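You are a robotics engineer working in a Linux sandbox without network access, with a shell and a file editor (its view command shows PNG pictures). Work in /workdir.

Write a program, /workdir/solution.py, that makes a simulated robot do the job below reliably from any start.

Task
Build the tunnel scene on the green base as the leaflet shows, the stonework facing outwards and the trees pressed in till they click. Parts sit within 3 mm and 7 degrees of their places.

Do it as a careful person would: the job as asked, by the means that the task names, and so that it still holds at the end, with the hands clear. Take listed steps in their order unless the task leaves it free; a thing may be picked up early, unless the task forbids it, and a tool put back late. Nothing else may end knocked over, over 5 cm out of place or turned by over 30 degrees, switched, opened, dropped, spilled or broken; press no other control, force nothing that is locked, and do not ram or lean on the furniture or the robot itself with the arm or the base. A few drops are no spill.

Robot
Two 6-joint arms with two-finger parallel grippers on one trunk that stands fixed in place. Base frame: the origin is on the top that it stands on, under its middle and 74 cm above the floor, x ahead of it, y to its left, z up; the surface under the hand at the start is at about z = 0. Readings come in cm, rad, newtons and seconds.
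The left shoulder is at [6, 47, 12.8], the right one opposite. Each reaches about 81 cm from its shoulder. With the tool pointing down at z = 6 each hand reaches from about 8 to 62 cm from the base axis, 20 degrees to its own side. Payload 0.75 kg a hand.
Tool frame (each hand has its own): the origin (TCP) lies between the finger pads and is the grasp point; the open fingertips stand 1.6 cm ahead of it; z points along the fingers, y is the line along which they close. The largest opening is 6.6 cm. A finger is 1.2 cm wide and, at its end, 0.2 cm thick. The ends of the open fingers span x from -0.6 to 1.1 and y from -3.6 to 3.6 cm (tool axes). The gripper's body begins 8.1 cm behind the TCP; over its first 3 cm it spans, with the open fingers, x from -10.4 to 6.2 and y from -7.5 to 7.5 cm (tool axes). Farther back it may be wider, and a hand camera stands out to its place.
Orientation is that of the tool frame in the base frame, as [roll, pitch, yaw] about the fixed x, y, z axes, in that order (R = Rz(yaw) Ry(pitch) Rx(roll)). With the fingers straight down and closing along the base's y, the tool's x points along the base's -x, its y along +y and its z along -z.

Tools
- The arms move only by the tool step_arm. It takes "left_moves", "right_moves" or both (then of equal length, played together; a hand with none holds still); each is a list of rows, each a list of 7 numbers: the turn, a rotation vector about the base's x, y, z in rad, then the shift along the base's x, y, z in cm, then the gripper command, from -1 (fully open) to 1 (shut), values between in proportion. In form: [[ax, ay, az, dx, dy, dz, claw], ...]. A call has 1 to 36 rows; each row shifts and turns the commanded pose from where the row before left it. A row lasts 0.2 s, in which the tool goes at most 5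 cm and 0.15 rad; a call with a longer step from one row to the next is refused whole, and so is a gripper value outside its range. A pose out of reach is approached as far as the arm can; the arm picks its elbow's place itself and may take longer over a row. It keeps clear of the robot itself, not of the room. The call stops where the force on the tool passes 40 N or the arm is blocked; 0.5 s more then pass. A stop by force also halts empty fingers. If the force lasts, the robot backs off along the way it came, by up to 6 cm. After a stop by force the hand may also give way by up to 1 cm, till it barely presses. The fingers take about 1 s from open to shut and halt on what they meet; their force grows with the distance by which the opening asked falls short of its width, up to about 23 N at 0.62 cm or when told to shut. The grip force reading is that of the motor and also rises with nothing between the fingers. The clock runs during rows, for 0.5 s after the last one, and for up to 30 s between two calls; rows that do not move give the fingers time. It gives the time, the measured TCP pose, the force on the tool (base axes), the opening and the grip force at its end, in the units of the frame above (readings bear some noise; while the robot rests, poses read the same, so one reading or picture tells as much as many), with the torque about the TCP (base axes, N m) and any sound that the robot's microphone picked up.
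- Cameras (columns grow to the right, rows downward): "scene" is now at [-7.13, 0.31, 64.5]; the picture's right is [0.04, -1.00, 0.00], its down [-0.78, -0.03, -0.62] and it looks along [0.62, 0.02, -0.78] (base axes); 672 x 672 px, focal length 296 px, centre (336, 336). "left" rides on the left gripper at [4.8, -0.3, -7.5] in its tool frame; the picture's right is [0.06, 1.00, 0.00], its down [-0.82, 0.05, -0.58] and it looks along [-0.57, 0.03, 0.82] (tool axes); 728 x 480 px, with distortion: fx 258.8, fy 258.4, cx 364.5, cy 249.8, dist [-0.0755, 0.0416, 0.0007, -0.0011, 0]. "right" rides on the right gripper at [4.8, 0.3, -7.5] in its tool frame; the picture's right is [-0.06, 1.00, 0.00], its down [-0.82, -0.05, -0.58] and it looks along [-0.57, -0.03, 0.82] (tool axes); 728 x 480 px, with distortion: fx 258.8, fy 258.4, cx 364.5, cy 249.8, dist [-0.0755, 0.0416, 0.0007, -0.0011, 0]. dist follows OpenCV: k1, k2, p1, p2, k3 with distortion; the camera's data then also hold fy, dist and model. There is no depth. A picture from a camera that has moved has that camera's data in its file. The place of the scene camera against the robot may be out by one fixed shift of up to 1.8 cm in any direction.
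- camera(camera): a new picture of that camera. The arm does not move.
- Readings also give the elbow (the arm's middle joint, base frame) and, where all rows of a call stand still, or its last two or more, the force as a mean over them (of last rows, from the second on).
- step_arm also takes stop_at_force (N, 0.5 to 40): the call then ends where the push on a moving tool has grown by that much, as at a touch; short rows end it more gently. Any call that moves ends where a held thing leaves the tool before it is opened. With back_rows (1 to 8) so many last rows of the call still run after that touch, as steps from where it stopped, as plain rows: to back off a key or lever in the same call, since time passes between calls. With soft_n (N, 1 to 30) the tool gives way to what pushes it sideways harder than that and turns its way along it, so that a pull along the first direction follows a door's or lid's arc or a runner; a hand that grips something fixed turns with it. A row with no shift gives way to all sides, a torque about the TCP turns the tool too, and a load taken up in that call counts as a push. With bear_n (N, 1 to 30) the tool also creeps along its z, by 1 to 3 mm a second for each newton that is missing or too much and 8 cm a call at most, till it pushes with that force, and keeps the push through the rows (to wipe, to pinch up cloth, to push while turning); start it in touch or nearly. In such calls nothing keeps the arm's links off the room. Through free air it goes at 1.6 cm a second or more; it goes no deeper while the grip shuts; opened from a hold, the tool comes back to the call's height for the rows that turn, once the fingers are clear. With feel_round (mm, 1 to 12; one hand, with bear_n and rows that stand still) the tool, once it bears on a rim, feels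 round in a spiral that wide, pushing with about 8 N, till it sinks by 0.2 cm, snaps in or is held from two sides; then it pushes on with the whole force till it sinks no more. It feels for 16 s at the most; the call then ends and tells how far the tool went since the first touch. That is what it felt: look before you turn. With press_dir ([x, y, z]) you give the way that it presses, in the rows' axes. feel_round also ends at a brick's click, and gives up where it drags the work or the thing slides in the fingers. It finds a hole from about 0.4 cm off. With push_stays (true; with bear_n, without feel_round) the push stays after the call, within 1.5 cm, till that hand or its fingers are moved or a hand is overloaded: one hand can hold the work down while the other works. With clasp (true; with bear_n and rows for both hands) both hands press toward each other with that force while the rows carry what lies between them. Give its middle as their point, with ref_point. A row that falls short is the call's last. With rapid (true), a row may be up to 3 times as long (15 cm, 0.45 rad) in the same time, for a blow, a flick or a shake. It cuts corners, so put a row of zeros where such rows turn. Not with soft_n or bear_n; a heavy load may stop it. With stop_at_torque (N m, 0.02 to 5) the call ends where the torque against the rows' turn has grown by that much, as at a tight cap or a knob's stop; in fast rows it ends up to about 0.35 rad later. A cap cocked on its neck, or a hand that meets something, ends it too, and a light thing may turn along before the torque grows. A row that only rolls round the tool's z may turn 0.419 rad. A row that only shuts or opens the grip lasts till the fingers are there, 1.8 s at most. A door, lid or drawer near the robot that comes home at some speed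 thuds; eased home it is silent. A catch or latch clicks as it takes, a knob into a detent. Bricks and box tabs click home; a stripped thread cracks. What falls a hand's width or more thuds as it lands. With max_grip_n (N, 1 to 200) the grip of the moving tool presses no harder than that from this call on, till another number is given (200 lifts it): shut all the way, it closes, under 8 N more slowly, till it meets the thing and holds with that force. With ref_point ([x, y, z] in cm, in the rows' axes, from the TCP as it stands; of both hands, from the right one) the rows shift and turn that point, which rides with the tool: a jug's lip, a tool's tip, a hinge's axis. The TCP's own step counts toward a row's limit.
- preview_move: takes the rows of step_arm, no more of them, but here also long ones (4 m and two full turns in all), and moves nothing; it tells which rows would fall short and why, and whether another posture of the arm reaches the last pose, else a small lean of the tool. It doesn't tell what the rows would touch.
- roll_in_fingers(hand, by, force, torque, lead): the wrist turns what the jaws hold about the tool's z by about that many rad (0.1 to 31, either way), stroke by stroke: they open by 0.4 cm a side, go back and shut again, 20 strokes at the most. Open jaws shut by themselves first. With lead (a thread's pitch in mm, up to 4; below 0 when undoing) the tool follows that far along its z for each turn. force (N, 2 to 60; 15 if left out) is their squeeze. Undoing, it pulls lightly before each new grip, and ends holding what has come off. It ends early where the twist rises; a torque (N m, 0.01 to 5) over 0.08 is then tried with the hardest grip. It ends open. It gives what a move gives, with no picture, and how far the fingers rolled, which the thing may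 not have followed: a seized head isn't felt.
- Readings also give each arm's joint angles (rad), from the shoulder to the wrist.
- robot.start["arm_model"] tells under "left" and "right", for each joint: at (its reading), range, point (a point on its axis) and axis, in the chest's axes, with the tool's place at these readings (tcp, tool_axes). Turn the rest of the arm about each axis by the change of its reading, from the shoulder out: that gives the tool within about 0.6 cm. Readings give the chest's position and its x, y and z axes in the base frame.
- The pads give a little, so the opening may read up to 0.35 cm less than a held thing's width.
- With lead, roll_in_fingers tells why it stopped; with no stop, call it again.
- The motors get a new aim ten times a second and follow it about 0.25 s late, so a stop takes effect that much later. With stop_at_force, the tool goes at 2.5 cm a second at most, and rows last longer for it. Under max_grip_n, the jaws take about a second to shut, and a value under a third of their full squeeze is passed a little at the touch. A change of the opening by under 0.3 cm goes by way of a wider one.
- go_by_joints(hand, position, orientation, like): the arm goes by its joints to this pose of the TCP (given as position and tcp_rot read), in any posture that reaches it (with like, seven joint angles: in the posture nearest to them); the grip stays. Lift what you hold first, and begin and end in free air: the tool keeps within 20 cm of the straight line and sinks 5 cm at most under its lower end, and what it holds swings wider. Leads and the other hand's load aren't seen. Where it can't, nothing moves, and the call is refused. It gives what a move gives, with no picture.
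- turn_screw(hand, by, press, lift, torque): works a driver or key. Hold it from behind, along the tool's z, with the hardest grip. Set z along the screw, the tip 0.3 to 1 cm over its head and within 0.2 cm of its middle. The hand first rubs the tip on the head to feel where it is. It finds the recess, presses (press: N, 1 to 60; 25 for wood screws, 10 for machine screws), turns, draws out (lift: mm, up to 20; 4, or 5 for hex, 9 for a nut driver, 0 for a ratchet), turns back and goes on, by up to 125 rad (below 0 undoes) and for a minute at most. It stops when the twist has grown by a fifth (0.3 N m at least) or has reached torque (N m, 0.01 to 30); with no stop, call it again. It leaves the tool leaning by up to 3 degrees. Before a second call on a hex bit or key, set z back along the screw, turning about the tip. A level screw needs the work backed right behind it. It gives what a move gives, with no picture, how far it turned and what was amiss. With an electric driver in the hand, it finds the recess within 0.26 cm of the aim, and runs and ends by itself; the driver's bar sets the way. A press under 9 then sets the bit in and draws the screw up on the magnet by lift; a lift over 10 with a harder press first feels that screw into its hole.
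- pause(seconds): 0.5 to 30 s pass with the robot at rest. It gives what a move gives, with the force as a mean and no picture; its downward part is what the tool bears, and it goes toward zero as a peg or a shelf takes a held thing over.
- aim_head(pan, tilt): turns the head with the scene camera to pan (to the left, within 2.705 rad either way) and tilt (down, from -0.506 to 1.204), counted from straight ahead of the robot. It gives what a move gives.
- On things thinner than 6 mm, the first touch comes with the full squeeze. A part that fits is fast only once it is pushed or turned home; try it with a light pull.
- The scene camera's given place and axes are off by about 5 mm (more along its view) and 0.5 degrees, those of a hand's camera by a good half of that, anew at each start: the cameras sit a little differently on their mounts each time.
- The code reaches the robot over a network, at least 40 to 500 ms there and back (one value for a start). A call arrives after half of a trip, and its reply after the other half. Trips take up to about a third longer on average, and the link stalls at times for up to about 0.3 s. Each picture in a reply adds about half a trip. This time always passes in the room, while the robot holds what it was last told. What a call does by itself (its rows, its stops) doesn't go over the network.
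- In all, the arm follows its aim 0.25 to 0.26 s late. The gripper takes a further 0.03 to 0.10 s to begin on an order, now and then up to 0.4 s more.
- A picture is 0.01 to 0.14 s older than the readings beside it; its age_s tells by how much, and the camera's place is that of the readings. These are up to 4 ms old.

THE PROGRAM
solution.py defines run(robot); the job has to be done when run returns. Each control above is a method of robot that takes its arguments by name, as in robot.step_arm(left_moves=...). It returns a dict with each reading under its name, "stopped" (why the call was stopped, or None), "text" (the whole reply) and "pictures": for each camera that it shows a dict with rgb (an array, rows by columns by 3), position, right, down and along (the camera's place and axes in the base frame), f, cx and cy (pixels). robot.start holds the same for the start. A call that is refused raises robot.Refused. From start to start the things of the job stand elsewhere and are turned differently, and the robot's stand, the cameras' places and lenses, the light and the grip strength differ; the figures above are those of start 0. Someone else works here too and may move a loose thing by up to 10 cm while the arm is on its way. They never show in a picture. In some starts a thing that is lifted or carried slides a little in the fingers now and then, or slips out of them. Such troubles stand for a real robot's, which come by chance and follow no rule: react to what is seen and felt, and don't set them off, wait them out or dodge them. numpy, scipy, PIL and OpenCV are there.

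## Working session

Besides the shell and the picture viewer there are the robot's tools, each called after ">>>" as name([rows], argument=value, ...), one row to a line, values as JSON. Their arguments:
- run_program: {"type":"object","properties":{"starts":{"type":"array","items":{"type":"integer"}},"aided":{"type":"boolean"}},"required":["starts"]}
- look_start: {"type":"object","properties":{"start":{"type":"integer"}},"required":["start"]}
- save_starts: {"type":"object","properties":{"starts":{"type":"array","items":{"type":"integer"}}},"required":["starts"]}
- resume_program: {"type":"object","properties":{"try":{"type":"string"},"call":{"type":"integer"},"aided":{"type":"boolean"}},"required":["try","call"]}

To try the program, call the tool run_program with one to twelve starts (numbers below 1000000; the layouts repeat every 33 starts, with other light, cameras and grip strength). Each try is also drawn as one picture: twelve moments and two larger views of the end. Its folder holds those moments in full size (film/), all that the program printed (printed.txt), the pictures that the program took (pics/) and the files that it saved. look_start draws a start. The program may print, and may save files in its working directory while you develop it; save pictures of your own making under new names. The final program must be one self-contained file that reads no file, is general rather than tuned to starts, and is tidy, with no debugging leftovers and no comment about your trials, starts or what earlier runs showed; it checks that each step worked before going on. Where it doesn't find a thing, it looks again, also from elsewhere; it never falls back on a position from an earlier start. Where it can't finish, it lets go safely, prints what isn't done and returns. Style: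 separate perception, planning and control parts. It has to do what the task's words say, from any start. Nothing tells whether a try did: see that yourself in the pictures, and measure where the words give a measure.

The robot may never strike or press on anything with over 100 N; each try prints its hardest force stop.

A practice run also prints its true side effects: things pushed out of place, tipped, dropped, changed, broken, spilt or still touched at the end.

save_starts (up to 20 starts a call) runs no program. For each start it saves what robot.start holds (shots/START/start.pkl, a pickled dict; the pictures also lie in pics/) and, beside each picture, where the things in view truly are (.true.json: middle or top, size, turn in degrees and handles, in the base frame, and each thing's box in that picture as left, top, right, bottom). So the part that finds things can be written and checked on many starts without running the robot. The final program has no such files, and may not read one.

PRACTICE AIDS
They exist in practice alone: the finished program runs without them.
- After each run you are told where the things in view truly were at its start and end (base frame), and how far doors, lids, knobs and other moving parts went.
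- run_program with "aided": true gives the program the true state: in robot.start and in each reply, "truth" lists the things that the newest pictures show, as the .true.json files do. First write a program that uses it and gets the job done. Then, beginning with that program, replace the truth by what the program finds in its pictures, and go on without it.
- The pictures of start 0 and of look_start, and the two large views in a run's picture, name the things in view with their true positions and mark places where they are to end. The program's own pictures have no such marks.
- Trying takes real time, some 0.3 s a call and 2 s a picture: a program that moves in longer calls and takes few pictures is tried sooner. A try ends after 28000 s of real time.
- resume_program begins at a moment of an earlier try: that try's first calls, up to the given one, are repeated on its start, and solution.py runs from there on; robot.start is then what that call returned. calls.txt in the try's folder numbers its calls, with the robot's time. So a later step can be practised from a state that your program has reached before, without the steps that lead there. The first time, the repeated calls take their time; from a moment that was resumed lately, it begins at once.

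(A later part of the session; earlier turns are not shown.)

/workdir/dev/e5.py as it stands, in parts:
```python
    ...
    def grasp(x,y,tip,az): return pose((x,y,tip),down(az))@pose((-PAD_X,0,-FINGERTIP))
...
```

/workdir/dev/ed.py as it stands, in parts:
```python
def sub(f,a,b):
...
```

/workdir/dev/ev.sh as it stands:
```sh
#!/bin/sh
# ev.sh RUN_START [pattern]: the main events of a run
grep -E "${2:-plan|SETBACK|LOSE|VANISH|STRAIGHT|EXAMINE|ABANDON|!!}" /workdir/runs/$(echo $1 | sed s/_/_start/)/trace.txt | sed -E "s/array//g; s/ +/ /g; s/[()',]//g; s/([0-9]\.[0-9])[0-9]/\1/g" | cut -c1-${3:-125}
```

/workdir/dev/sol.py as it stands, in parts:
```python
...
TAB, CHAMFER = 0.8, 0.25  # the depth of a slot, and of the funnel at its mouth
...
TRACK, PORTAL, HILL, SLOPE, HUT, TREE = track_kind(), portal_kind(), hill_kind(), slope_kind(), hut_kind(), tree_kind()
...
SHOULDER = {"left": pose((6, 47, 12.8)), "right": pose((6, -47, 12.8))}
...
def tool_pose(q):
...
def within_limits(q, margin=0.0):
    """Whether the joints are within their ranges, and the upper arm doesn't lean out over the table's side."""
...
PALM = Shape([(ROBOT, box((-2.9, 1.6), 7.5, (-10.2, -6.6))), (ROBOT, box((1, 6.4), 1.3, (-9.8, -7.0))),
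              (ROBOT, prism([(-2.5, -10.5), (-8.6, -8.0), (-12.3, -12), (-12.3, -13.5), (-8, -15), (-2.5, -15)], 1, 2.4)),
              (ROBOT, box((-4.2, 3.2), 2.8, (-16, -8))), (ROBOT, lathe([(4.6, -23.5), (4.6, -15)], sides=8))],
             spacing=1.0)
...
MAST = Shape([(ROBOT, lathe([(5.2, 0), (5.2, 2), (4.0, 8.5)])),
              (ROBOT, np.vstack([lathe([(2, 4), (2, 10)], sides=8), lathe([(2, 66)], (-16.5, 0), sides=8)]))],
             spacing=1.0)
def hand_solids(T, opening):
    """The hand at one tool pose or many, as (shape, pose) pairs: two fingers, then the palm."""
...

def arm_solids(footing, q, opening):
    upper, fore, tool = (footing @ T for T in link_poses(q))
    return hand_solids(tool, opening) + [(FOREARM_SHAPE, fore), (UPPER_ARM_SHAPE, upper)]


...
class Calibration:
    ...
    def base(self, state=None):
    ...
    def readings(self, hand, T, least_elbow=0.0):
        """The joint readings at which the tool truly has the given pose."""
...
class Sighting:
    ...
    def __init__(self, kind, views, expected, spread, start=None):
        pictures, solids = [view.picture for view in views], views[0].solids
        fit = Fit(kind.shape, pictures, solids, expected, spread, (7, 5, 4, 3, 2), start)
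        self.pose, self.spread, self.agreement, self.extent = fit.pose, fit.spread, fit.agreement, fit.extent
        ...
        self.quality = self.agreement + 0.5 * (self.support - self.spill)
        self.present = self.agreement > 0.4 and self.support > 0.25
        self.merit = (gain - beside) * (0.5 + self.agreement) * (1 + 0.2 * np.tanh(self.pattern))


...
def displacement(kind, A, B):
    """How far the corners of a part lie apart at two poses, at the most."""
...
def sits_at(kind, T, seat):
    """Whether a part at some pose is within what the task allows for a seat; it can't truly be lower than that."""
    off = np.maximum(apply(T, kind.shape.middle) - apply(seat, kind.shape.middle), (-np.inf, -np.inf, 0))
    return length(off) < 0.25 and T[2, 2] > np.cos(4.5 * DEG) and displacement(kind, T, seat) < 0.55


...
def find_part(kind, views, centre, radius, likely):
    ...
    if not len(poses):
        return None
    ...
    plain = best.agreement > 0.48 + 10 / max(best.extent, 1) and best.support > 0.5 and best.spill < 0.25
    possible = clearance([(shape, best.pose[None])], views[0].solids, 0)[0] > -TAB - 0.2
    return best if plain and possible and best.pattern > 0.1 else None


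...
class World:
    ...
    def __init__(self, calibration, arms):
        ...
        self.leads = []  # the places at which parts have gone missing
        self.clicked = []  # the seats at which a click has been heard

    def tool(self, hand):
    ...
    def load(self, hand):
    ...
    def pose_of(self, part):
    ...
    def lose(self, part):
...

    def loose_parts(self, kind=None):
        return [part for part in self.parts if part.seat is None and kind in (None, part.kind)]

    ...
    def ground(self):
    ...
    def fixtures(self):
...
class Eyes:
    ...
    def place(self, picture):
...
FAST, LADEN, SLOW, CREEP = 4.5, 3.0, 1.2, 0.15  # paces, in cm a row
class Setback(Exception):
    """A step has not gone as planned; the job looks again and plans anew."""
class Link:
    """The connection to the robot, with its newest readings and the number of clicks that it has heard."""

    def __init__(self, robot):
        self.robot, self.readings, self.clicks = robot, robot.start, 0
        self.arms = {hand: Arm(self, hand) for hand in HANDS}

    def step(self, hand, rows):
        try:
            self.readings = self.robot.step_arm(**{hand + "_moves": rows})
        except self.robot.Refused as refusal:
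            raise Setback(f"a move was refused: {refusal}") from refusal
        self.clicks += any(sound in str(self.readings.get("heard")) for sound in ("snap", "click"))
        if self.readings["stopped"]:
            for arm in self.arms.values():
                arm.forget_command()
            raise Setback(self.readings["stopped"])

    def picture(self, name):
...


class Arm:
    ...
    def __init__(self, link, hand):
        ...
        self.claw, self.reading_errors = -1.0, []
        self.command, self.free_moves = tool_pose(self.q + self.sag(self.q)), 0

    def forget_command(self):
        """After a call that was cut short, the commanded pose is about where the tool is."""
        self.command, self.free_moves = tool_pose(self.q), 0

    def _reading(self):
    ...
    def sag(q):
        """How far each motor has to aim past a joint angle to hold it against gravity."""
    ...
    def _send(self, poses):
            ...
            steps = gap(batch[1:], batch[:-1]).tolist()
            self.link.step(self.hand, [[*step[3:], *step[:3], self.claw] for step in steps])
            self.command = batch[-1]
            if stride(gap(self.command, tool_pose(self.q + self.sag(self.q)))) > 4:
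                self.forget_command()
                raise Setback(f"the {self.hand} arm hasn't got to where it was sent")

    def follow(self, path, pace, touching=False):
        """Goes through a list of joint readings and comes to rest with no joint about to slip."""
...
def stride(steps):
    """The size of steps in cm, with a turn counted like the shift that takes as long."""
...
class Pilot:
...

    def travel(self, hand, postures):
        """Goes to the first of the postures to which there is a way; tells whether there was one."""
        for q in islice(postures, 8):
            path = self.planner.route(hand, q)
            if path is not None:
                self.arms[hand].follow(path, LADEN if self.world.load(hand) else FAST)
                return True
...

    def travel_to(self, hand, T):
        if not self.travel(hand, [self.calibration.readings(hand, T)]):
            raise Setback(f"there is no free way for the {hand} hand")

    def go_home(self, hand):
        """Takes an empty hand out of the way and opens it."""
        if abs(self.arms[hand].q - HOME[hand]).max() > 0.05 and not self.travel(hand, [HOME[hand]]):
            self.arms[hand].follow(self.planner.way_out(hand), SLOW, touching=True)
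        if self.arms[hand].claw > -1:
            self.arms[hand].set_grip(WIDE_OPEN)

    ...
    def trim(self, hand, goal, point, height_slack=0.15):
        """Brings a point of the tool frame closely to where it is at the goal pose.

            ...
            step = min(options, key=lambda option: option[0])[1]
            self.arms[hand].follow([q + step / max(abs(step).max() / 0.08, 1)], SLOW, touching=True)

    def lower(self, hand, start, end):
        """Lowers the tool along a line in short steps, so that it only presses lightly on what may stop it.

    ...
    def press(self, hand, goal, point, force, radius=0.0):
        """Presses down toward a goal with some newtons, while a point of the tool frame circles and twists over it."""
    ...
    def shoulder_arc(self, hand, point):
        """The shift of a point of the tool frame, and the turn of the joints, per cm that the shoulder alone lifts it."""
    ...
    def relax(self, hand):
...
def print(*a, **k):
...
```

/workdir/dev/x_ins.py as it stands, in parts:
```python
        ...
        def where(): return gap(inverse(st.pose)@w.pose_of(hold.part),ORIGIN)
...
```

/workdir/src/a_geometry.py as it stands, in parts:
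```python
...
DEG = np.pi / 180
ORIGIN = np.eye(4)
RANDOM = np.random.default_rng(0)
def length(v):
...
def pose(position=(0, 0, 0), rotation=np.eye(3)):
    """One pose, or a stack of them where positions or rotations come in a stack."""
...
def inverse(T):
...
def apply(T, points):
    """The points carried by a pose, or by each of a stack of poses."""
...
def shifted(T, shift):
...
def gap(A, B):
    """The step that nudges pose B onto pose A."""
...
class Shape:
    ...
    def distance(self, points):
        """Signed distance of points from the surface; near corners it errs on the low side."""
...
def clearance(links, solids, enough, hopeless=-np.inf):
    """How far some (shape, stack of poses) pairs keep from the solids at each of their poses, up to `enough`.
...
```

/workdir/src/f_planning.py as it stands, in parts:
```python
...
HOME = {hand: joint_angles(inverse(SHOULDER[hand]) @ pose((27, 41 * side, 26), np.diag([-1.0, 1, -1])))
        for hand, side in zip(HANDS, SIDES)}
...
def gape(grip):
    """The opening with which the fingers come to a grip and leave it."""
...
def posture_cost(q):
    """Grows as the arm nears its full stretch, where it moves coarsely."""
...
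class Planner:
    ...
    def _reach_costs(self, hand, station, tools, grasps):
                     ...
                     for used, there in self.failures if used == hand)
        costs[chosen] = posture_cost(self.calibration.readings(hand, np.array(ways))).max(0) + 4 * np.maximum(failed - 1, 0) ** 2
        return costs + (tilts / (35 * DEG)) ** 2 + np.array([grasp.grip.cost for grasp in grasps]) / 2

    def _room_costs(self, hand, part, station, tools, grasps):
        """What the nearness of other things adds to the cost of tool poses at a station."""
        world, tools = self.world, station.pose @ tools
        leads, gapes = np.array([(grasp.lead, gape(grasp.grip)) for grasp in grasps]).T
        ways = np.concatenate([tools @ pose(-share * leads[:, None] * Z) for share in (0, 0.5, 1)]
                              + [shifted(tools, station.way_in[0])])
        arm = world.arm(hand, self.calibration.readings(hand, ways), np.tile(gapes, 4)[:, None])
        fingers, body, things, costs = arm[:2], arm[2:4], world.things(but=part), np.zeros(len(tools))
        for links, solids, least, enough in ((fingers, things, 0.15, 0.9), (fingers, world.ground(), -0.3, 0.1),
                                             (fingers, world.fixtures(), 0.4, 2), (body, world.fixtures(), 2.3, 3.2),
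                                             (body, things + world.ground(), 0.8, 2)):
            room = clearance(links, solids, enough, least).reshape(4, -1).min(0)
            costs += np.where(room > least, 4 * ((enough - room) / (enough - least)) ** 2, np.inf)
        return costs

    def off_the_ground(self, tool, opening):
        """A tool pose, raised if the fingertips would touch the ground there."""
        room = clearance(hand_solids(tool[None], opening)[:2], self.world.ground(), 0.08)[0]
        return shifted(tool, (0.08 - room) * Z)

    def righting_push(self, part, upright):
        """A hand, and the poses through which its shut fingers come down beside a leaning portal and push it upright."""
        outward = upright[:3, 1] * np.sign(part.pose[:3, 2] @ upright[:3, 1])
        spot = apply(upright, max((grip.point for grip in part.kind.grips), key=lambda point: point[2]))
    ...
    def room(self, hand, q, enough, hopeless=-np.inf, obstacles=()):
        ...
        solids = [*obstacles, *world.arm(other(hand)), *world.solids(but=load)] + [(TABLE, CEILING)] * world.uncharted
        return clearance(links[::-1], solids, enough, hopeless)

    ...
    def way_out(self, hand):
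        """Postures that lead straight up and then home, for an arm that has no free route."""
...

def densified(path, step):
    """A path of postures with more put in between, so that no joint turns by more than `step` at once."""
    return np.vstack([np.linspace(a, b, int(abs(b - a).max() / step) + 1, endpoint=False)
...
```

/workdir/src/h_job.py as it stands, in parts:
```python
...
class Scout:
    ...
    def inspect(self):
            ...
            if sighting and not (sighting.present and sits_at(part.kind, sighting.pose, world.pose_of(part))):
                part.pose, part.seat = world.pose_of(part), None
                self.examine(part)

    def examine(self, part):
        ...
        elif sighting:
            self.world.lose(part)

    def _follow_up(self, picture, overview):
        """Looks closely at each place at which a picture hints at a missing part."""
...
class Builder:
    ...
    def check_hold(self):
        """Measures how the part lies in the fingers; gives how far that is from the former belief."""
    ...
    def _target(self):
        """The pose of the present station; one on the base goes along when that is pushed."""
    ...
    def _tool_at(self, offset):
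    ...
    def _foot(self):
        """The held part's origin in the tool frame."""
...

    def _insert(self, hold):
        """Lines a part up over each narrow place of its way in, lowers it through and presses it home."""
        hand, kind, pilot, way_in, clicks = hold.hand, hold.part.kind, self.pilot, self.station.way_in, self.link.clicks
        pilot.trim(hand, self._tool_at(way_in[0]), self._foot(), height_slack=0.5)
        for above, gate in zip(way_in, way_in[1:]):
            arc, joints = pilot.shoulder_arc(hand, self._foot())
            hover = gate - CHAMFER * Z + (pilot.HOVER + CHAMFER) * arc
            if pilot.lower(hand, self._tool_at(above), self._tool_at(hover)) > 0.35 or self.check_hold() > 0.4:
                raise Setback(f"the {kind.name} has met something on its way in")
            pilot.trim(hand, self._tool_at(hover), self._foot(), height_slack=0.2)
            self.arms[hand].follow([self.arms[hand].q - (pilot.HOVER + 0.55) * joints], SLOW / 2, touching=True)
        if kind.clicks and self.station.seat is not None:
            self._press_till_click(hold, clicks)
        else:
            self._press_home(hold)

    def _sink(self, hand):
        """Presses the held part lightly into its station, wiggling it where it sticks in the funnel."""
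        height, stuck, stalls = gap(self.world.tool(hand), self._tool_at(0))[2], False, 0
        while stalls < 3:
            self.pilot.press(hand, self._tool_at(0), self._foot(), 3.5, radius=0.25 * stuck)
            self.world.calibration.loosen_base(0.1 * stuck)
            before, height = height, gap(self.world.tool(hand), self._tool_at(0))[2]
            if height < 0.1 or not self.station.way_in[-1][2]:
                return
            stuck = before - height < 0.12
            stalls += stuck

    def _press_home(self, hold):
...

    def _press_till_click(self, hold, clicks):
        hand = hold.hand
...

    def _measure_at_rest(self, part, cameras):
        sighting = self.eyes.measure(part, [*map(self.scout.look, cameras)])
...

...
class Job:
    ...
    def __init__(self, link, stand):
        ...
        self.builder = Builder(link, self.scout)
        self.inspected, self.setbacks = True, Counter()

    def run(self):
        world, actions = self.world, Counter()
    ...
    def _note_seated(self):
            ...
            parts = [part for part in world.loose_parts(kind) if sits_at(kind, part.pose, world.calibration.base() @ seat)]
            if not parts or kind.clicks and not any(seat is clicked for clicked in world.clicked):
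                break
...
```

View /workdir/v/a.png

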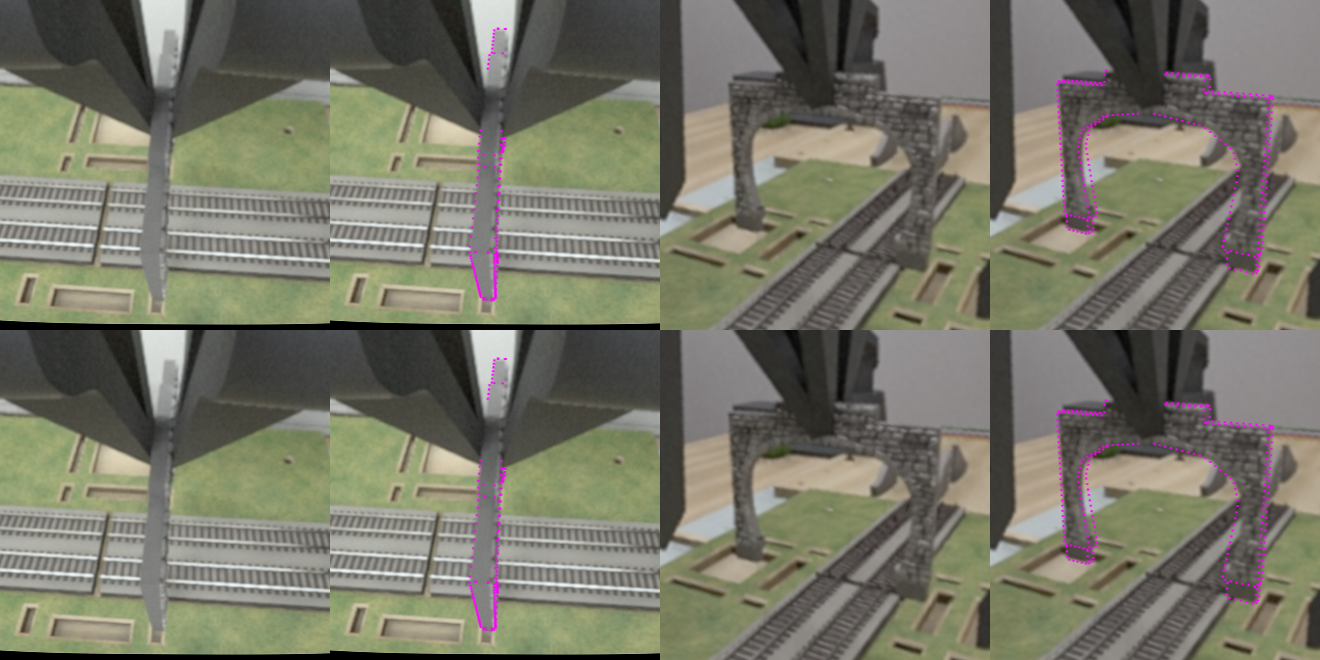

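```bash
cd /workdir/dev && ./ev.sh 017_133 | sed -n 1,22p; ./py tr.py 017_133 686 716 x | cut -c1-170; ./ev.sh 017_133 | tail -12; ./ev.sh 017_132 "found left|LOSE|no way" 150
```

```text
 182 plan track [-7.4 0. ] right 0 from [ 24.0 -16.2 -1.5] to [-7.4 0.0 -0.3 ] tilt 8 call 64
 267 plan track [7.4 0. ] left 0 from [ -6.0 -21.8 -2.4] to [-30. -14. -1.] tilt 8 call 104
 340 plan track [7.4 0. ] None
 340 LOSE track
 340 SETBACK no way is found to bring a track to its seat 
 353 plan track [7.4 0. ] right 2 from [ -0.  -15.9  -1.5] to [ 7.4 0.0 -0.2] tilt 30 call 145
 428 SETBACK the track hasnt gone in 
 432 plan track [7.4 0. ] right 2 from [ -0.0 -15.8 -1.5] to [ 7.4 0.  -0.2] tilt 30 call 180
 484 SETBACK the track hasnt gone in 
 488 plan track [7.4 0. ] right 2 from [ -0.0 -15.8 -1.5] to [ 7.4 0.0 -0.2] tilt 30 call 203
 556 SETBACK the track hasnt gone in 
 560 plan track [7.4 0. ] None
 560 SETBACK no way is found to bring a track to its seat 
 560 plan track [7.4 0. ] None
 560 SETBACK no way is found to bring a track to its seat 
 560 ABANDON
 584 LOSE track
 612 EXAMINE track
 630 plan track [7.4 0. ] right 0 from [ 7.3 0.0 -0.1] to [ 7.4 0.0 -0.2] tilt 0 call 260
 689 SETBACK the track hasnt gone in 
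 693 plan track [7.4 0. ] right 0 from [ 7.6 0.0 -0.0] to [ 7.4 0.0 -0.2] tilt 6 call 290
 706 SETBACK the left arm hasnt got to where it was sent t: 705.9 left_position: [16.3 -4.8 15.9] left_tcp_rot: [2.86 0.45 2.
 689 wiggle 3.5 [-0.07 0.02 0.44] 
 689 pic 91 left [ 6.69 -21.54 12.49] [('base', 0.6, 488), ('board', 0.71, 75)] 
 689 pic 92 right [11.38 -0.26 9.66] [('base', 0.77, 366), ('board', 0.46, 11)] 
 689 measure track [91, 92] agr 0.72 sup 0.84  [ 0.41 -0.02 -0.03 -0.21 3.65 -0.18]  TRUE [6.7 0.  0.2] y180 t4
 689 SETBACK the track hasn't gone in 
 693 plan track [7.45 0. ] ('right', 0, 'from', ([ 7.67, 0.07, -0.02]), 'to', ([ 7.45, 0.01, -0.29]), 'tilt 6', 'call', 290) 
 706 SETBACK the left arm hasn't got to where it was sent t: 705.9 left_position: [16.3, -4.83, 15.96] left_tcp_rot: [2.876, 0.415, 2.766] left_contact_force: [0.5, -16.2
 706 plan track [7.45 0. ] ('right', 0, 'from', ([ 7.67, 0.07, -0.02]), 'to', ([ 7.45, 0.01, -0.29]), 'tilt 6', 'call', 293) 
 1088 plan portal [-3.4 0. ] left 0 from [-24.5 8.8 -1.0] to [-3.4 0.0 0.0] tilt 0 call 467
 1168 plan right-hand wall [3.4 7.5] left 3 from [-20.5 -6.1  -1.0] to [3.3 7.5 0.0] tilt 15 call 505
 1230 EXAMINE right-hand wall
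 1267 plan left-hand wall [-3.4 7.5] left 0 from [-28.5 -6.0 -1.0] to [-3.4 7.5 0.0] tilt 7 call 550
 1343 plan right-hand wall [-3.4 -7.5] left 0 from [-20.5 -1.1 -1.0] to [-3.4 -7.5 0.0] tilt 0 call 585
 1419 plan left-hand wall [ 3.4 -7.5] left 0 from [-28.5 -1.1 -1.1] to [ 3.3 -7.5 0.0] tilt 0 call 621
 1514 plan hill [0. 0.] right 0 from [26.6 4.5 -1.4] to [-0.0 0.0 0.0] tilt 0 call 665
 1637 plan slope [0. 7.7] right 0 from [29.0 -7.6 -1.4] to [-0.0 7.7 0.0] tilt 7 call 721
 1750 plan slope [ 0. -7.7] right 12 from [ 36.7 -12.8 -2.4] to [-0.0 -7.6 0.0] tilt 15 call 772
 1785 SETBACK the slope has slipped in the fingers 
 1785 plan slope [ 0. -7.7] right 12 from [ 36.7 -12.8 -2.5] to [ 11.5 -26.  -2.5] tilt 40 call 791
 1874 plan slope [ 0. -7.7] right 0 from [ 11.7 -26.5 -2.4] to [ 0.0 -7.6 0.0] tilt 7 call 834
 92 found left-hand wall [ 0.7 -10.6 -2.3] [-49.0 -26.6 165.1] agr 0.6 sup 0.7 spill 0.0 pat 0.3 ext 91
 138 found left-hand wall [-28.5 -1.0 -1.0] [0.1 0.0 0.7] agr 0.7 sup 0.8 spill 0.0 pat 1.0 ext 117
 181 LOSE track
 1351 LOSE left-hand wall
 1351 SETBACK no way is found to bring a left-hand wall to its seat 
 1361 found left-hand wall [-28.5 -6.1 -0.9] [0.7 0.0 0.4] agr 0.7 sup 0.7 spill 0.0 pat 1.3 ext 131
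```

```bash
cd /workdir/dev && ls ../runs/*/prev.pkl; cat > t48.py <<'EOF'
from rp import *
f=sorted(glob.glob('/workdir/runs/*/prev.pkl'))[0]
out=[o for o in pickle.load(open(f,'rb')) if 'joint' not in o[2] and 'other arm' not in o[2]]
q=np.array([o[0] for o in out]); bad=np.array(['body' in o[2] for o in out]); A=arm_solids(SHOULDER['left'],q,6.6)
c=np.array([clearance([a],[(MAST,ORIGIN)],9) for a in A[:4]]); print(bad.sum(),len(bad)); m=c.min(0)
print(np.sort(m[bad])[-12:],np.sort(m[~bad])[:12])
for i in np.flatnonzero(bad)[np.argsort(-m[bad])[:6]]: print(c[:,i],(SHOULDER['left']@tool_pose(q[i]))[:3,3],out[i][2][28:110])
EOF
./py t48.py; sed -n 100,228p ../src/a_geometry.py
```

```text
../runs/013_start4/prev.pkl
../runs/018_start7/prev.pkl
../runs/019_start7/prev.pkl
0 260
[] [-0.143 -0.134 -0.079 -0.051 -0.035  0.099  0.105  0.19   0.211  0.463  0.518  0.546]


def box(x, y, z):
    """Corners of a box; each side is (low, high), or a half width about zero."""
    x, y, z = ((-s, s) if np.isscalar(s) else s for s in (x, y, z))
    return np.array([(a, b, c) for a in x for b in y for c in z], float)


def prism(outline, axis, half):
    """Corners of a flat outline drawn out both ways along an axis."""
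    return np.vstack([np.insert(np.array(outline, float), axis, s, axis=1) for s in (-half, half)])


def lathe(profile, centre=(0, 0), sides=12):
    """Corners of a round body with the given (radius, height) rings."""
    angles = np.arange(sides) * 2 * np.pi / sides
    return np.array([(centre[0] + r * np.cos(a), centre[1] + r * np.sin(a), z)
                     for r, z in profile for a in angles])


def rectangle(x, y, half_x, half_y, z=0.0):
    return np.array([(x + a * half_x, y + b * half_y, z) for a, b in ((-1, -1), (1, -1), (1, 1), (-1, 1))])


class Shape:
    """A rigid body made of convex pieces, each (material, corners).

    Marks are level outlines on its top, each (material that lies around it, corners).
    """

    def __init__(self, pieces, marks=(), spacing=0.25):
        self.materials = np.array([material for material, _ in pieces])
        self.corners = np.vstack([corners for _, corners in pieces])
        hulls = [ConvexHull(corners) for _, corners in pieces]
        planes = [np.unique(hull.equations.round(6), axis=0) for hull in hulls]
        self.planes = np.vstack(planes).astype(np.float32)
        self.first_plane = np.cumsum([0] + [len(p) for p in planes[:-1]])
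        self.middle, self.half = (self.corners.min(0) + self.corners.max(0)) / 2, np.ptp(self.corners, axis=0) / 2
        self.radius = length(self.corners - self.middle).max()
        self.hulls, self.marks = hulls, marks
        self._sample_edges(hulls, marks, spacing)
        probes = np.vstack([self.corners, self.points[~self.marked]])
        self.probes = probes[np.unique(np.round(probes / spacing), axis=0, return_index=True)[1]]

    def _sample_edges(self, hulls, marks, spacing):
        """Spreads points along all edges, each with its direction, its two faces and its material."""
        edges = []
        for piece, hull in enumerate(hulls):
            for face, neighbours in enumerate(hull.neighbors):
                for k, other in enumerate(neighbours):
                    left, right = hull.equations[face, :3], hull.equations[other, :3]
                    if other > face and left @ right < 0.9995:
                        a, b = hull.points[np.delete(hull.simplices[face], k)]
                        ends = (a, b) if np.cross(left, right) @ (b - a) > 0 else (b, a)
                        edges.append((*ends, left, right, self.materials[piece], piece))
        for material, corners in marks:
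            edges += [(corners[k], corners[k - 1], Z, Z, material, -1) for k in range(len(corners))]
        a, b, left, right, material, piece = (np.array(column) for column in zip(*edges))
        lengths = length(b - a)
        counts = np.maximum(1, np.round(lengths / spacing)).astype(int)
        edge = np.repeat(np.arange(len(edges)), counts)
        points = a[edge] + np.concatenate([(np.arange(n) + 0.5) / n for n in counts])[:, None] * (b - a)[edge]
        tangents, left, right, piece = unit(b - a)[edge], left[edge], right[edge], piece[edge]
        others = (np.arange(len(hulls)) != piece[:, None]) & (piece[:, None] >= 0)

        def buried(offsets):
            return ((self.piece_distances(points + offsets) < 0) & others).any(1)

        # Where a face lies against another piece, the surface runs on like its mirror image.
        left_joined = buried(0.012 * left - 0.04 * np.cross(tangents, left))[:, None]
        right_joined = buried(0.012 * right + 0.04 * np.cross(tangents, right))[:, None]
        overlap = 2 * np.vecdot(left, right)[:, None]
        left, right = np.where(left_joined, right - overlap * left, left), np.where(right_joined, left - overlap * right, right)
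        keep = ~(buried(0.04 * np.cross(tangents, left) - 0.012 * left) | buried(0.01 * unit(left + right))
                 | buried(-0.04 * np.cross(tangents, right) - 0.012 * right))
        self.points, self.tangents, self.left, self.right = points[keep], tangents[keep], left[keep], right[keep]
        self.material, self.marked = material[edge][keep], piece[keep] < 0
        self.lengths = (lengths / counts)[edge][keep]
        self.sharp = np.vecdot(self.left, self.right) < 0.7

    def piece_distances(self, points):
        heights = np.asarray(points, np.float32) @ self.planes[:, :3].T + self.planes[:, 3]
        return np.maximum.reduceat(heights, self.first_plane, axis=-1)

    def distance(self, points):
        """Signed distance of points from the surface; near corners it errs on the low side."""
        return self.piece_distances(points).min(-1)

    def on_marked_top(self, points):
        """Which points lie on the material that the marks bound."""
        inside = np.zeros(len(points), bool)
        for _, corners in self.marks:
            sides = np.cross(corners - np.roll(corners, 1, 0), Z)
            heights = points @ sides.T - (corners * sides).sum(1)
            inside ^= (heights > 0).all(1) | (heights < 0).all(1)
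        return inside & (abs(points[:, 2] - corners[0, 2]) < 0.02)

    def cast(self, eye, rays):
        """For rays from one point: the multiple of each at which it enters (inf: never), and the material."""
        reach, material = np.full(len(rays), np.inf), np.full(len(rays), -1)
        toward = self.middle - eye
        near = np.flatnonzero(toward @ toward - np.maximum(rays @ toward, 0) ** 2 / (rays ** 2 @ np.ones(3))
                              < self.radius ** 2)
        with np.errstate(divide="ignore", invalid="ignore"):
            height = (self.planes[:, :3] @ eye + self.planes[:, 3]).astype(np.float32)[:, None]
            for start in range(0, len(near), 2000):
                chosen = near[start:start + 2000]
                climb = self.planes[:, :3] @ rays[chosen].T.astype(np.float32)
                crossing = -height / climb
                enter = np.maximum.reduceat(np.where(climb < 0, crossing, 0), self.first_plane)
                leave = np.minimum.reduceat(np.where(climb >= 0, crossing, np.inf), self.first_plane)
                enter[~(enter < leave)] = np.inf
                reach[chosen], material[chosen] = enter.min(0), self.materials[enter.argmin(0)]
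        hit = np.flatnonzero(np.isfinite(reach))
        if self.marks:
            material[hit[self.on_marked_top(eye + reach[hit, None] * rays[hit])]] = self.marks[0][0]
        return reach, np.where(np.isfinite(reach), material, -1)


def cast(solids, eye, rays):
    """The multiple of each ray at which it first meets one of the (shape, pose) pairs, and the material there."""
    reach, material = np.full(len(rays), np.inf), np.full(len(rays), -1)
    for shape, T in solids:
        hit, found = shape.cast((eye - T[:3, 3]) @ T[:3, :3], rays @ T[:3, :3])
        material = np.where(hit < reach, found, material)
        reach = np.minimum(hit, reach)
    return reach, material
```

```bash
cd /workdir/dev && cat ed.py; head -22 ../src/a_geometry.py; cat > p1.py <<'EOF'
from ed import sub
# ---- body
sub('c','''def arm_solids(''','''def room_to_foot(q, opening):
    """How far a hand keeps out of the ball around its arm's foot into which the robot refuses to bring it."""
    return np.min([length(apply(T, shape.probes) + 7.0 * Z).min(-1) - (9.5 if shape is PALM else 11.7)
                   for shape, T in hand_solids(tool_pose(q), opening)], 0)


def arm_solids(''')
# ---- perception
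sub('e','self.present = self.agreement > 0.4 and self.support > 0.25','self.present = self.agreement > 0.4 and self.agreement + self.support > 0.68')
sub('e','''    """Whether a part at some pose is within what the task allows for a seat; it can't truly be lower than that."""
    off = np.maximum(apply(T, kind.shape.middle) - apply(seat, kind.shape.middle), (-np.inf, -np.inf, 0))
    return length(off) < 0.25 and T[2, 2] > np.cos(4.5 * DEG) and displacement(kind, T, seat) < 0.55
''','''    """Whether a part at some pose is well within what the task allows for a seat; it can't truly be lower."""
    off = np.maximum(apply(T, kind.shape.middle) - apply(seat, kind.shape.middle), (-np.inf, -np.inf, 0))
    on_rim = kind is TRACK and abs(off @ seat[:3, 1]) > 0.12
    return not on_rim and length(off) < 0.25 and T[2, 2] > np.cos(4.5 * DEG) and displacement(kind, T, seat) < 0.55
''')
sub('e','''    possible = clearance([(shape, best.pose[None])], views[0].solids, 0)[0] > -TAB - 0.2
    return best if plain and possible and best.pattern > 0.1 else None
''','''    central = abs(apply(best.pose, shape.middle) - centre)[:2].max() < radius + 1.5
    body = apply(best.pose, shape.probes[shape.probes[:, 2] >= 0])
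    possible = all(solid.distance(apply(inverse(T), body)).min() > -0.55 for solid, T in views[0].solids)
    return best if plain and central and possible and best.pattern > 0.1 else None
''')
sub('e','''        self.clicked = []  # the seats at which a click has been heard
''','''        self.clicked = []  # the seats in which a tree has been heard to take hold
''')
sub('e','''    def loose_parts(self''','''    def unseat(self, part):
        part.pose, part.seat = self.pose_of(part), None

    def note_sound(self, hand, sound):
        """A tree snaps as it clicks in and pops if it comes loose again, in the hole nearest to the moving hand."""
        seat = min(TREE.seats, key=lambda seat: length(gap(self.calibration.base() @ seat, self.tool(hand))[:3]))
        self.clicked = [clicked for clicked in self.clicked if clicked is not seat] + [seat] * (sound != "pop")
        for part in self.parts:
            if part.seat is seat and not self.has_clicked(seat):
                self.unseat(part)

    def has_clicked(self, seat):
        return any(seat is clicked for clicked in self.clicked)

    def loose_parts(self''')
# ---- planning
sub('f','''        costs[chosen] = posture_cost(self.calibration.readings(hand, np.array(ways))).max(0) + 4 * np.maximum(failed - 1, 0) ** 2
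''','''        costs[chosen] = (posture_cost(self.calibration.readings(hand, np.array(ways))).max(0)
                         + np.where(failed < 3.5, 4 * np.maximum(failed - 1, 0) ** 2, np.inf))
''')
sub('f','''        """What the nearness of other things adds to the cost of tool poses at a station."""
        world, tools = self.world, station.pose @ tools
        leads, gapes = np.array([(grasp.lead, gape(grasp.grip)) for grasp in grasps]).T
        ways = np.concatenate([tools @ pose(-share * leads[:, None] * Z) for share in (0, 0.5, 1)]
                              + [shifted(tools, station.way_in[0])])
        arm = world.arm(hand, self.calibration.readings(hand, ways), np.tile(gapes, 4)[:, None])
        fingers, body, things, costs = arm[:2], arm[2:4], world.things(but=part), np.zeros(len(tools))
        for links, solids, least, enough in ((fingers, things, 0.15, 0.9), (fingers, world.ground(), -0.3, 0.1),
                                             (fingers, world.fixtures(), 0.4, 2), (body, world.fixtures(), 2.3, 3.2),
                                             (body, things + world.ground(), 0.8, 2)):
            room = clearance(links, solids, enough, least).reshape(4, -1).min(0)
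            costs += np.where(room > least, 4 * ((enough - room) / (enough - least)) ** 2, np.inf)
        return costs
''','''        """What the nearness of other things adds to the cost of tool poses at a station.

        The open hand comes and goes along its fingers, the shut one along the station's way in.
        """
        world, tools = self.world, station.pose @ tools
        leads, gapes, widths = np.array([(grasp.lead, gape(grasp.grip), grasp.grip.width) for grasp in grasps]).T
        ways = [tools @ pose(-share * leads[:, None] * Z) for share in (0, 0.5, 1)]
        ways += [shifted(tools, offset) for offset in (0, *station.way_in)]
        q = self.calibration.readings(hand, np.concatenate(ways))
        openings = np.concatenate([gapes] * 3 + [widths - 0.6] * (len(ways) - 3))[:, None]
        arm, things = world.arm(hand, q, openings), world.things(but=part)
        fingers, body, sunken_ground = arm[:2], arm[2:4], [(shape, shifted(T, -0.8 * Z)) for shape, T in world.ground()]

        def cost(room, least, enough):
            room = np.minimum(room.reshape(len(ways), -1).min(0), enough)
            return np.where(room > least, 4 * ((enough - room) / (enough - least)) ** 2, np.inf)

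        rules = ((fingers, things, 0.15, 0.9), (fingers, sunken_ground, 0.5, 0.9), (fingers, world.fixtures(), 0.3, 1.5),
                 (body, world.fixtures(), 1.4, 3), (body, things + world.ground(), 0.8, 2))
        return cost(room_to_foot(q, openings), 0, 1.2) + sum(cost(clearance(links, solids, enough, least), least, enough)
                                                             for links, solids, least, enough in rules)
''')
sub('f','''self.world.ground(), 0.08)[0]
        return shifted(tool, (0.08 - room) * Z)''','''self.world.ground(), 0.1)[0]
        return shifted(tool, (0.1 - room) * Z)''')
s=open('/workdir/src/f_planning.py').read()
a,b=s.index("        return clearance(links[::-1], solids, enough, hopeless)"),s.index("\ndef densified")
s=s[:a]+'''        return np.minimum(clearance(links[::-1], solids, enough, hopeless),
                          2 * room_to_foot(q, world.arms[hand].opening))

    def route(self, hand, goal, tries):
        """The roomiest of some paths that lead an arm to a goal, and whether it has room enough."""
        best, least_lack = None, np.inf
        for path in islice(self._paths(hand, np.array([self.world.arms[hand].q, goal])), tries):
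            if within_limits(path[2:], margin=-0.04).all():
                room = self.room(hand, path, 2.2)
                gone = np.cumsum([0, *length(np.diff(tool_pose(path)[:, :3, 3], axis=0))])
                needed = np.minimum(np.minimum(room[0] + 0.2 * np.maximum(gone - 3, 0),
                                               room[-1] + 0.2 * np.maximum(gone[-1] - gone - 3, 0)), 2.2)
                if (room > needed - 0.15).all():
                    return path, True
                lack = ((needed - room) / np.maximum(0.6 * needed, 0.15)).max()
                if lack < least_lack - 0.05:
                    best, least_lack = path, lack
        return best, least_lack < 1

    def _paths(self, hand, ends):
        """Paths between two postures that go up, across and down: plain ones first, then ones with random detours."""
        tools = self.calibration.tool(hand, ends)
        heights, plain = tools[:, 2, 3], ((0, 0), (3, 0), (6, 0), (10, 0), (15, 0), (6, 1), (15, 1))
        for k, (rise, by_home) in enumerate(cycle(plain)):
            detours = RANDOM.normal(size=(3, 6)) * RANDOM.choice((0, 0.3), (3, 1)) * (k >= len(plain))
            climbs = np.maximum(min(heights.min() + rise + 0.4 * np.ptp(heights), 28) - heights, 0)
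            legs = []
            for T, q, climb_by, slant in zip(tools, ends, climbs, detours):
                offsets = np.outer(np.linspace(0, climb_by, 6)[1:], (*slant[:2], 1))
                leg = self.calibration.readings(hand, shifted(T, offsets), min(q[2], 0.55))
                legs.append([q, *takewhile(lambda posture: within_limits(posture, margin=-0.02), leg)])
            middle = HOME[hand] if by_home else (legs[0][-1] + legs[1][-1]) / 2
            yield densified(np.array([*legs[0], middle + detours[2], *legs[1][::-1]]), 0.05)

'''+s[b:]
open('/workdir/src/f_planning.py','w').write(s)
# ---- control
sub('g','''    """The connection to the robot, with its newest readings and the number of clicks that it has heard."""

    def __init__(self, robot):
        self.robot, self.readings, self.clicks = robot, robot.start, 0
''','''    """The connection to the robot, with its newest readings. It passes the sounds of catches on to a listener."""

    def __init__(self, robot):
        self.robot, self.readings, self.listener = robot, robot.start, lambda hand, sound: None
''')
sub('g','''    def step(self, hand, rows):
        try:''','''    def step(self, hand, rows):
        """Plays rows; tells whether all of them were in reach."""
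        try:''')
sub('g','''        self.clicks += any(sound in str(self.readings.get("heard")) for sound in ("snap", "click"))
        if self.readings["stopped"]:
            for arm in self.arms.values():
                arm.forget_command()
            raise Setback(self.readings["stopped"])
''','''        for sound in re.findall("snap|click|pop", str(self.readings.get("heard"))):
            self.listener(hand, sound)
        if self.readings["stopped"]:
            for arm in self.arms.values():
                arm.guess_command(arm.q)
            raise Setback(self.readings["stopped"])
        return "out of reach" not in self.readings["text"]
''')
sub('g','''        self.command, self.free_moves = tool_pose(self.q + self.sag(self.q)), 0

    def forget_command(self):
        """After a call that was cut short, the commanded pose is about where the tool is."""
        self.command, self.free_moves = tool_pose(self.q), 0
''','''        self.guess_command(self.q + self.sag(self.q))

    def guess_command(self, aims):
        """Sets the belief about the commanded pose from the motors' likely aims."""
        self.command, self.free_moves = tool_pose(aims), 0
''')
sub('g','''            self.link.step(self.hand, [[*step[3:], *step[:3], self.claw] for step in steps])
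            self.command = batch[-1]
            if stride(gap(self.command, tool_pose(self.q + self.sag(self.q)))) > 4:
                self.forget_command()
''','''            in_reach = self.link.step(self.hand, [[*step[3:], *step[:3], self.claw] for step in steps])
            self.command, holding = batch[-1], self.q + self.sag(self.q)
            if not in_reach or stride(gap(self.command, tool_pose(holding))) > 4:
                self.guess_command(holding)
''')
sub('g','''    def travel(self, hand, postures):
        """Goes to the first of the postures to which there is a way; tells whether there was one."""
        for q in islice(postures, 8):
            path = self.planner.route(hand, q)
            if path is not None:
''','''    def travel(self, hand, postures, tries=7):
        """Goes to the first of the postures to which there is a way; tells whether there was one."""
        for q in islice(postures, 8):
            path, free = self.planner.route(hand, q, tries)
            if free:
''')
sub('g','[self.calibration.readings(hand, T)]):','[self.calibration.readings(hand, T)], tries=50):')
sub('g','''        """Takes an empty hand out of the way and opens it."""
        if abs(self.arms[hand].q - HOME[hand]).max() > 0.05 and not self.travel(hand, [HOME[hand]]):
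            self.arms[hand].follow(self.planner.way_out(hand), SLOW, touching=True)
''','''        """Takes an empty hand out of the way, slowly if room is tight, and opens it."""
        if abs(self.arms[hand].q - HOME[hand]).max() > 0.05:
            path, free = self.planner.route(hand, HOME[hand], tries=50)
            if path is None:
                raise Setback(f"there is no way back for the {hand} hand")
            self.arms[hand].follow(path, FAST if free else SLOW, touching=not free)
''')
sub('g','''            self.arms[hand].follow([q + step / max(abs(step).max() / 0.08, 1)], SLOW, touching=True)
''','''            self.arms[hand].follow([q + step / max(abs(step).max() / 0.08, 1)], SLOW, touching=True)
        if (abs(apply(goal, point) - apply(self.world.tool(hand), point)) > 0.3 + 2 * slack[:3]).any():
            raise Setback(f"the {hand} hand is held up")
''')
# ---- job
sub('h','''                part.pose, part.seat = world.pose_of(part), None
''','''                world.unseat(part)
''')
s=open('/workdir/src/h_job.py').read()
a,b=s.index("    def _insert("),s.index("    def _sink(")
s=s[:a]+'''    def _insert(self, hold):
        """Lines a part up over each narrow place of its way in, lowers it through and presses it home.

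        If the fingertips would meet the ground first, it is only lined up just above its place.
        """
        hand, kind, pilot, way_in = hold.hand, hold.part.kind, self.pilot, self.station.way_in
        pilot.trim(hand, self._tool_at(way_in[0]), self._foot(), height_slack=0.5)
        for above, gate in zip(way_in, way_in[1:]):
            arc, joints = pilot.shoulder_arc(hand, self._foot())
            hover = gate - CHAMFER * Z + (pilot.HOVER + CHAMFER) * arc
            if pilot.lower(hand, self._tool_at(above), self._tool_at(hover)) > 0.35 or self.check_hold() > 0.4:
                raise Setback(f"the {kind.name} has met something on its way in")
            pilot.trim(hand, self._tool_at(hover), self._foot(), height_slack=0.2)
            depth = min(0.55, gate[2] - self._least_height())
            self.arms[hand].follow([self.arms[hand].q - (pilot.HOVER + depth) * joints], SLOW / 2, touching=True)
        if self._least_height() > 0.02:
            pilot.trim(hand, self._tool_at(self._least_height() * Z), self._foot(), height_slack=0.09)
        elif kind.clicks and self.station.seat is not None:
            self._press_till_click(hold)
        else:
            self._press_home(hold)

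    def _least_height(self):
        """How high above its station the held part is when the fingertips come close to the ground."""
        tool = self._tool_at(0)
        return gap(self.planner.off_the_ground(tool, gape(self.world.hold.grasp.grip)), tool)[2]

'''+s[b:]
a,b=s.index("    def _press_till_click("),s.index("    def _measure_at_rest(")
s=s[:a]+'''    def _press_till_click(self, hold):
        self._sink(hold.hand)
        for force in (7, 12, 18):
            if not self.world.has_clicked(self.station.seat) and self.check_hold() < 0.4:
                if displacement(hold.part.kind, self.world.pose_of(hold.part), self._target()) < 0.5:
                    self.pilot.press(hold.hand, self._tool_at(0), self._foot(), force)
                    self.pilot.relax(hold.hand)
        if not self.world.has_clicked(self.station.seat):
            raise Setback(f"the {hold.part.kind.name} hasn't clicked")

'''+s[b:]
open('/workdir/src/h_job.py','w').write(s)
sub('h','if height < 0.1 or not self.station.way_in[-1][2]:','if height < 0.1 or not self.station.way_in[-1][2] or self.world.has_clicked(self.station.seat):')
sub('h','kind.clicks and not any(seat is clicked for clicked in world.clicked):','kind.clicks and not world.has_clicked(seat):')
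sub('h','''        self.inspected, self.setbacks = True, Counter()
''','''        self.inspected, self.setbacks = True, Counter()
        link.listener = self.world.note_sound
''')
sub('h','''                self.world.lose(part)
            raise Setback(f"no way''','''                self.world.lose(part)
            self.planner.failures.clear()
            raise Setback(f"no way''')
EOF
./py p1.py
```

```text
def sub(f,a,b):
    f='/workdir/src/'+[x for x in __import__('os').listdir('/workdir/src') if x.startswith(f)][0]
    s=open(f).read(); assert s.count(a)==1,(f,s.count(a),a); open(f,'w').write(s.replace(a,b))
"""Builds the short tunnel scene with two arms.

Units are cm and rad. A pose is a 4 x 4 matrix. The file has six parts: geometry, the kit as
the leaflet shows it, the robot's body, perception, planning, and control with the job itself.
"""
import os
from collections import Counter
from contextlib import suppress
from dataclasses import dataclass, replace
from functools import cache
from itertools import islice, product

os.environ.setdefault("OPENBLAS_NUM_THREADS", "1")

import cv2
import numpy as np
from scipy.spatial import ConvexHull
from scipy.spatial.transform import Rotation

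cv2.setNumThreads(1)

# ======================================================================================
```

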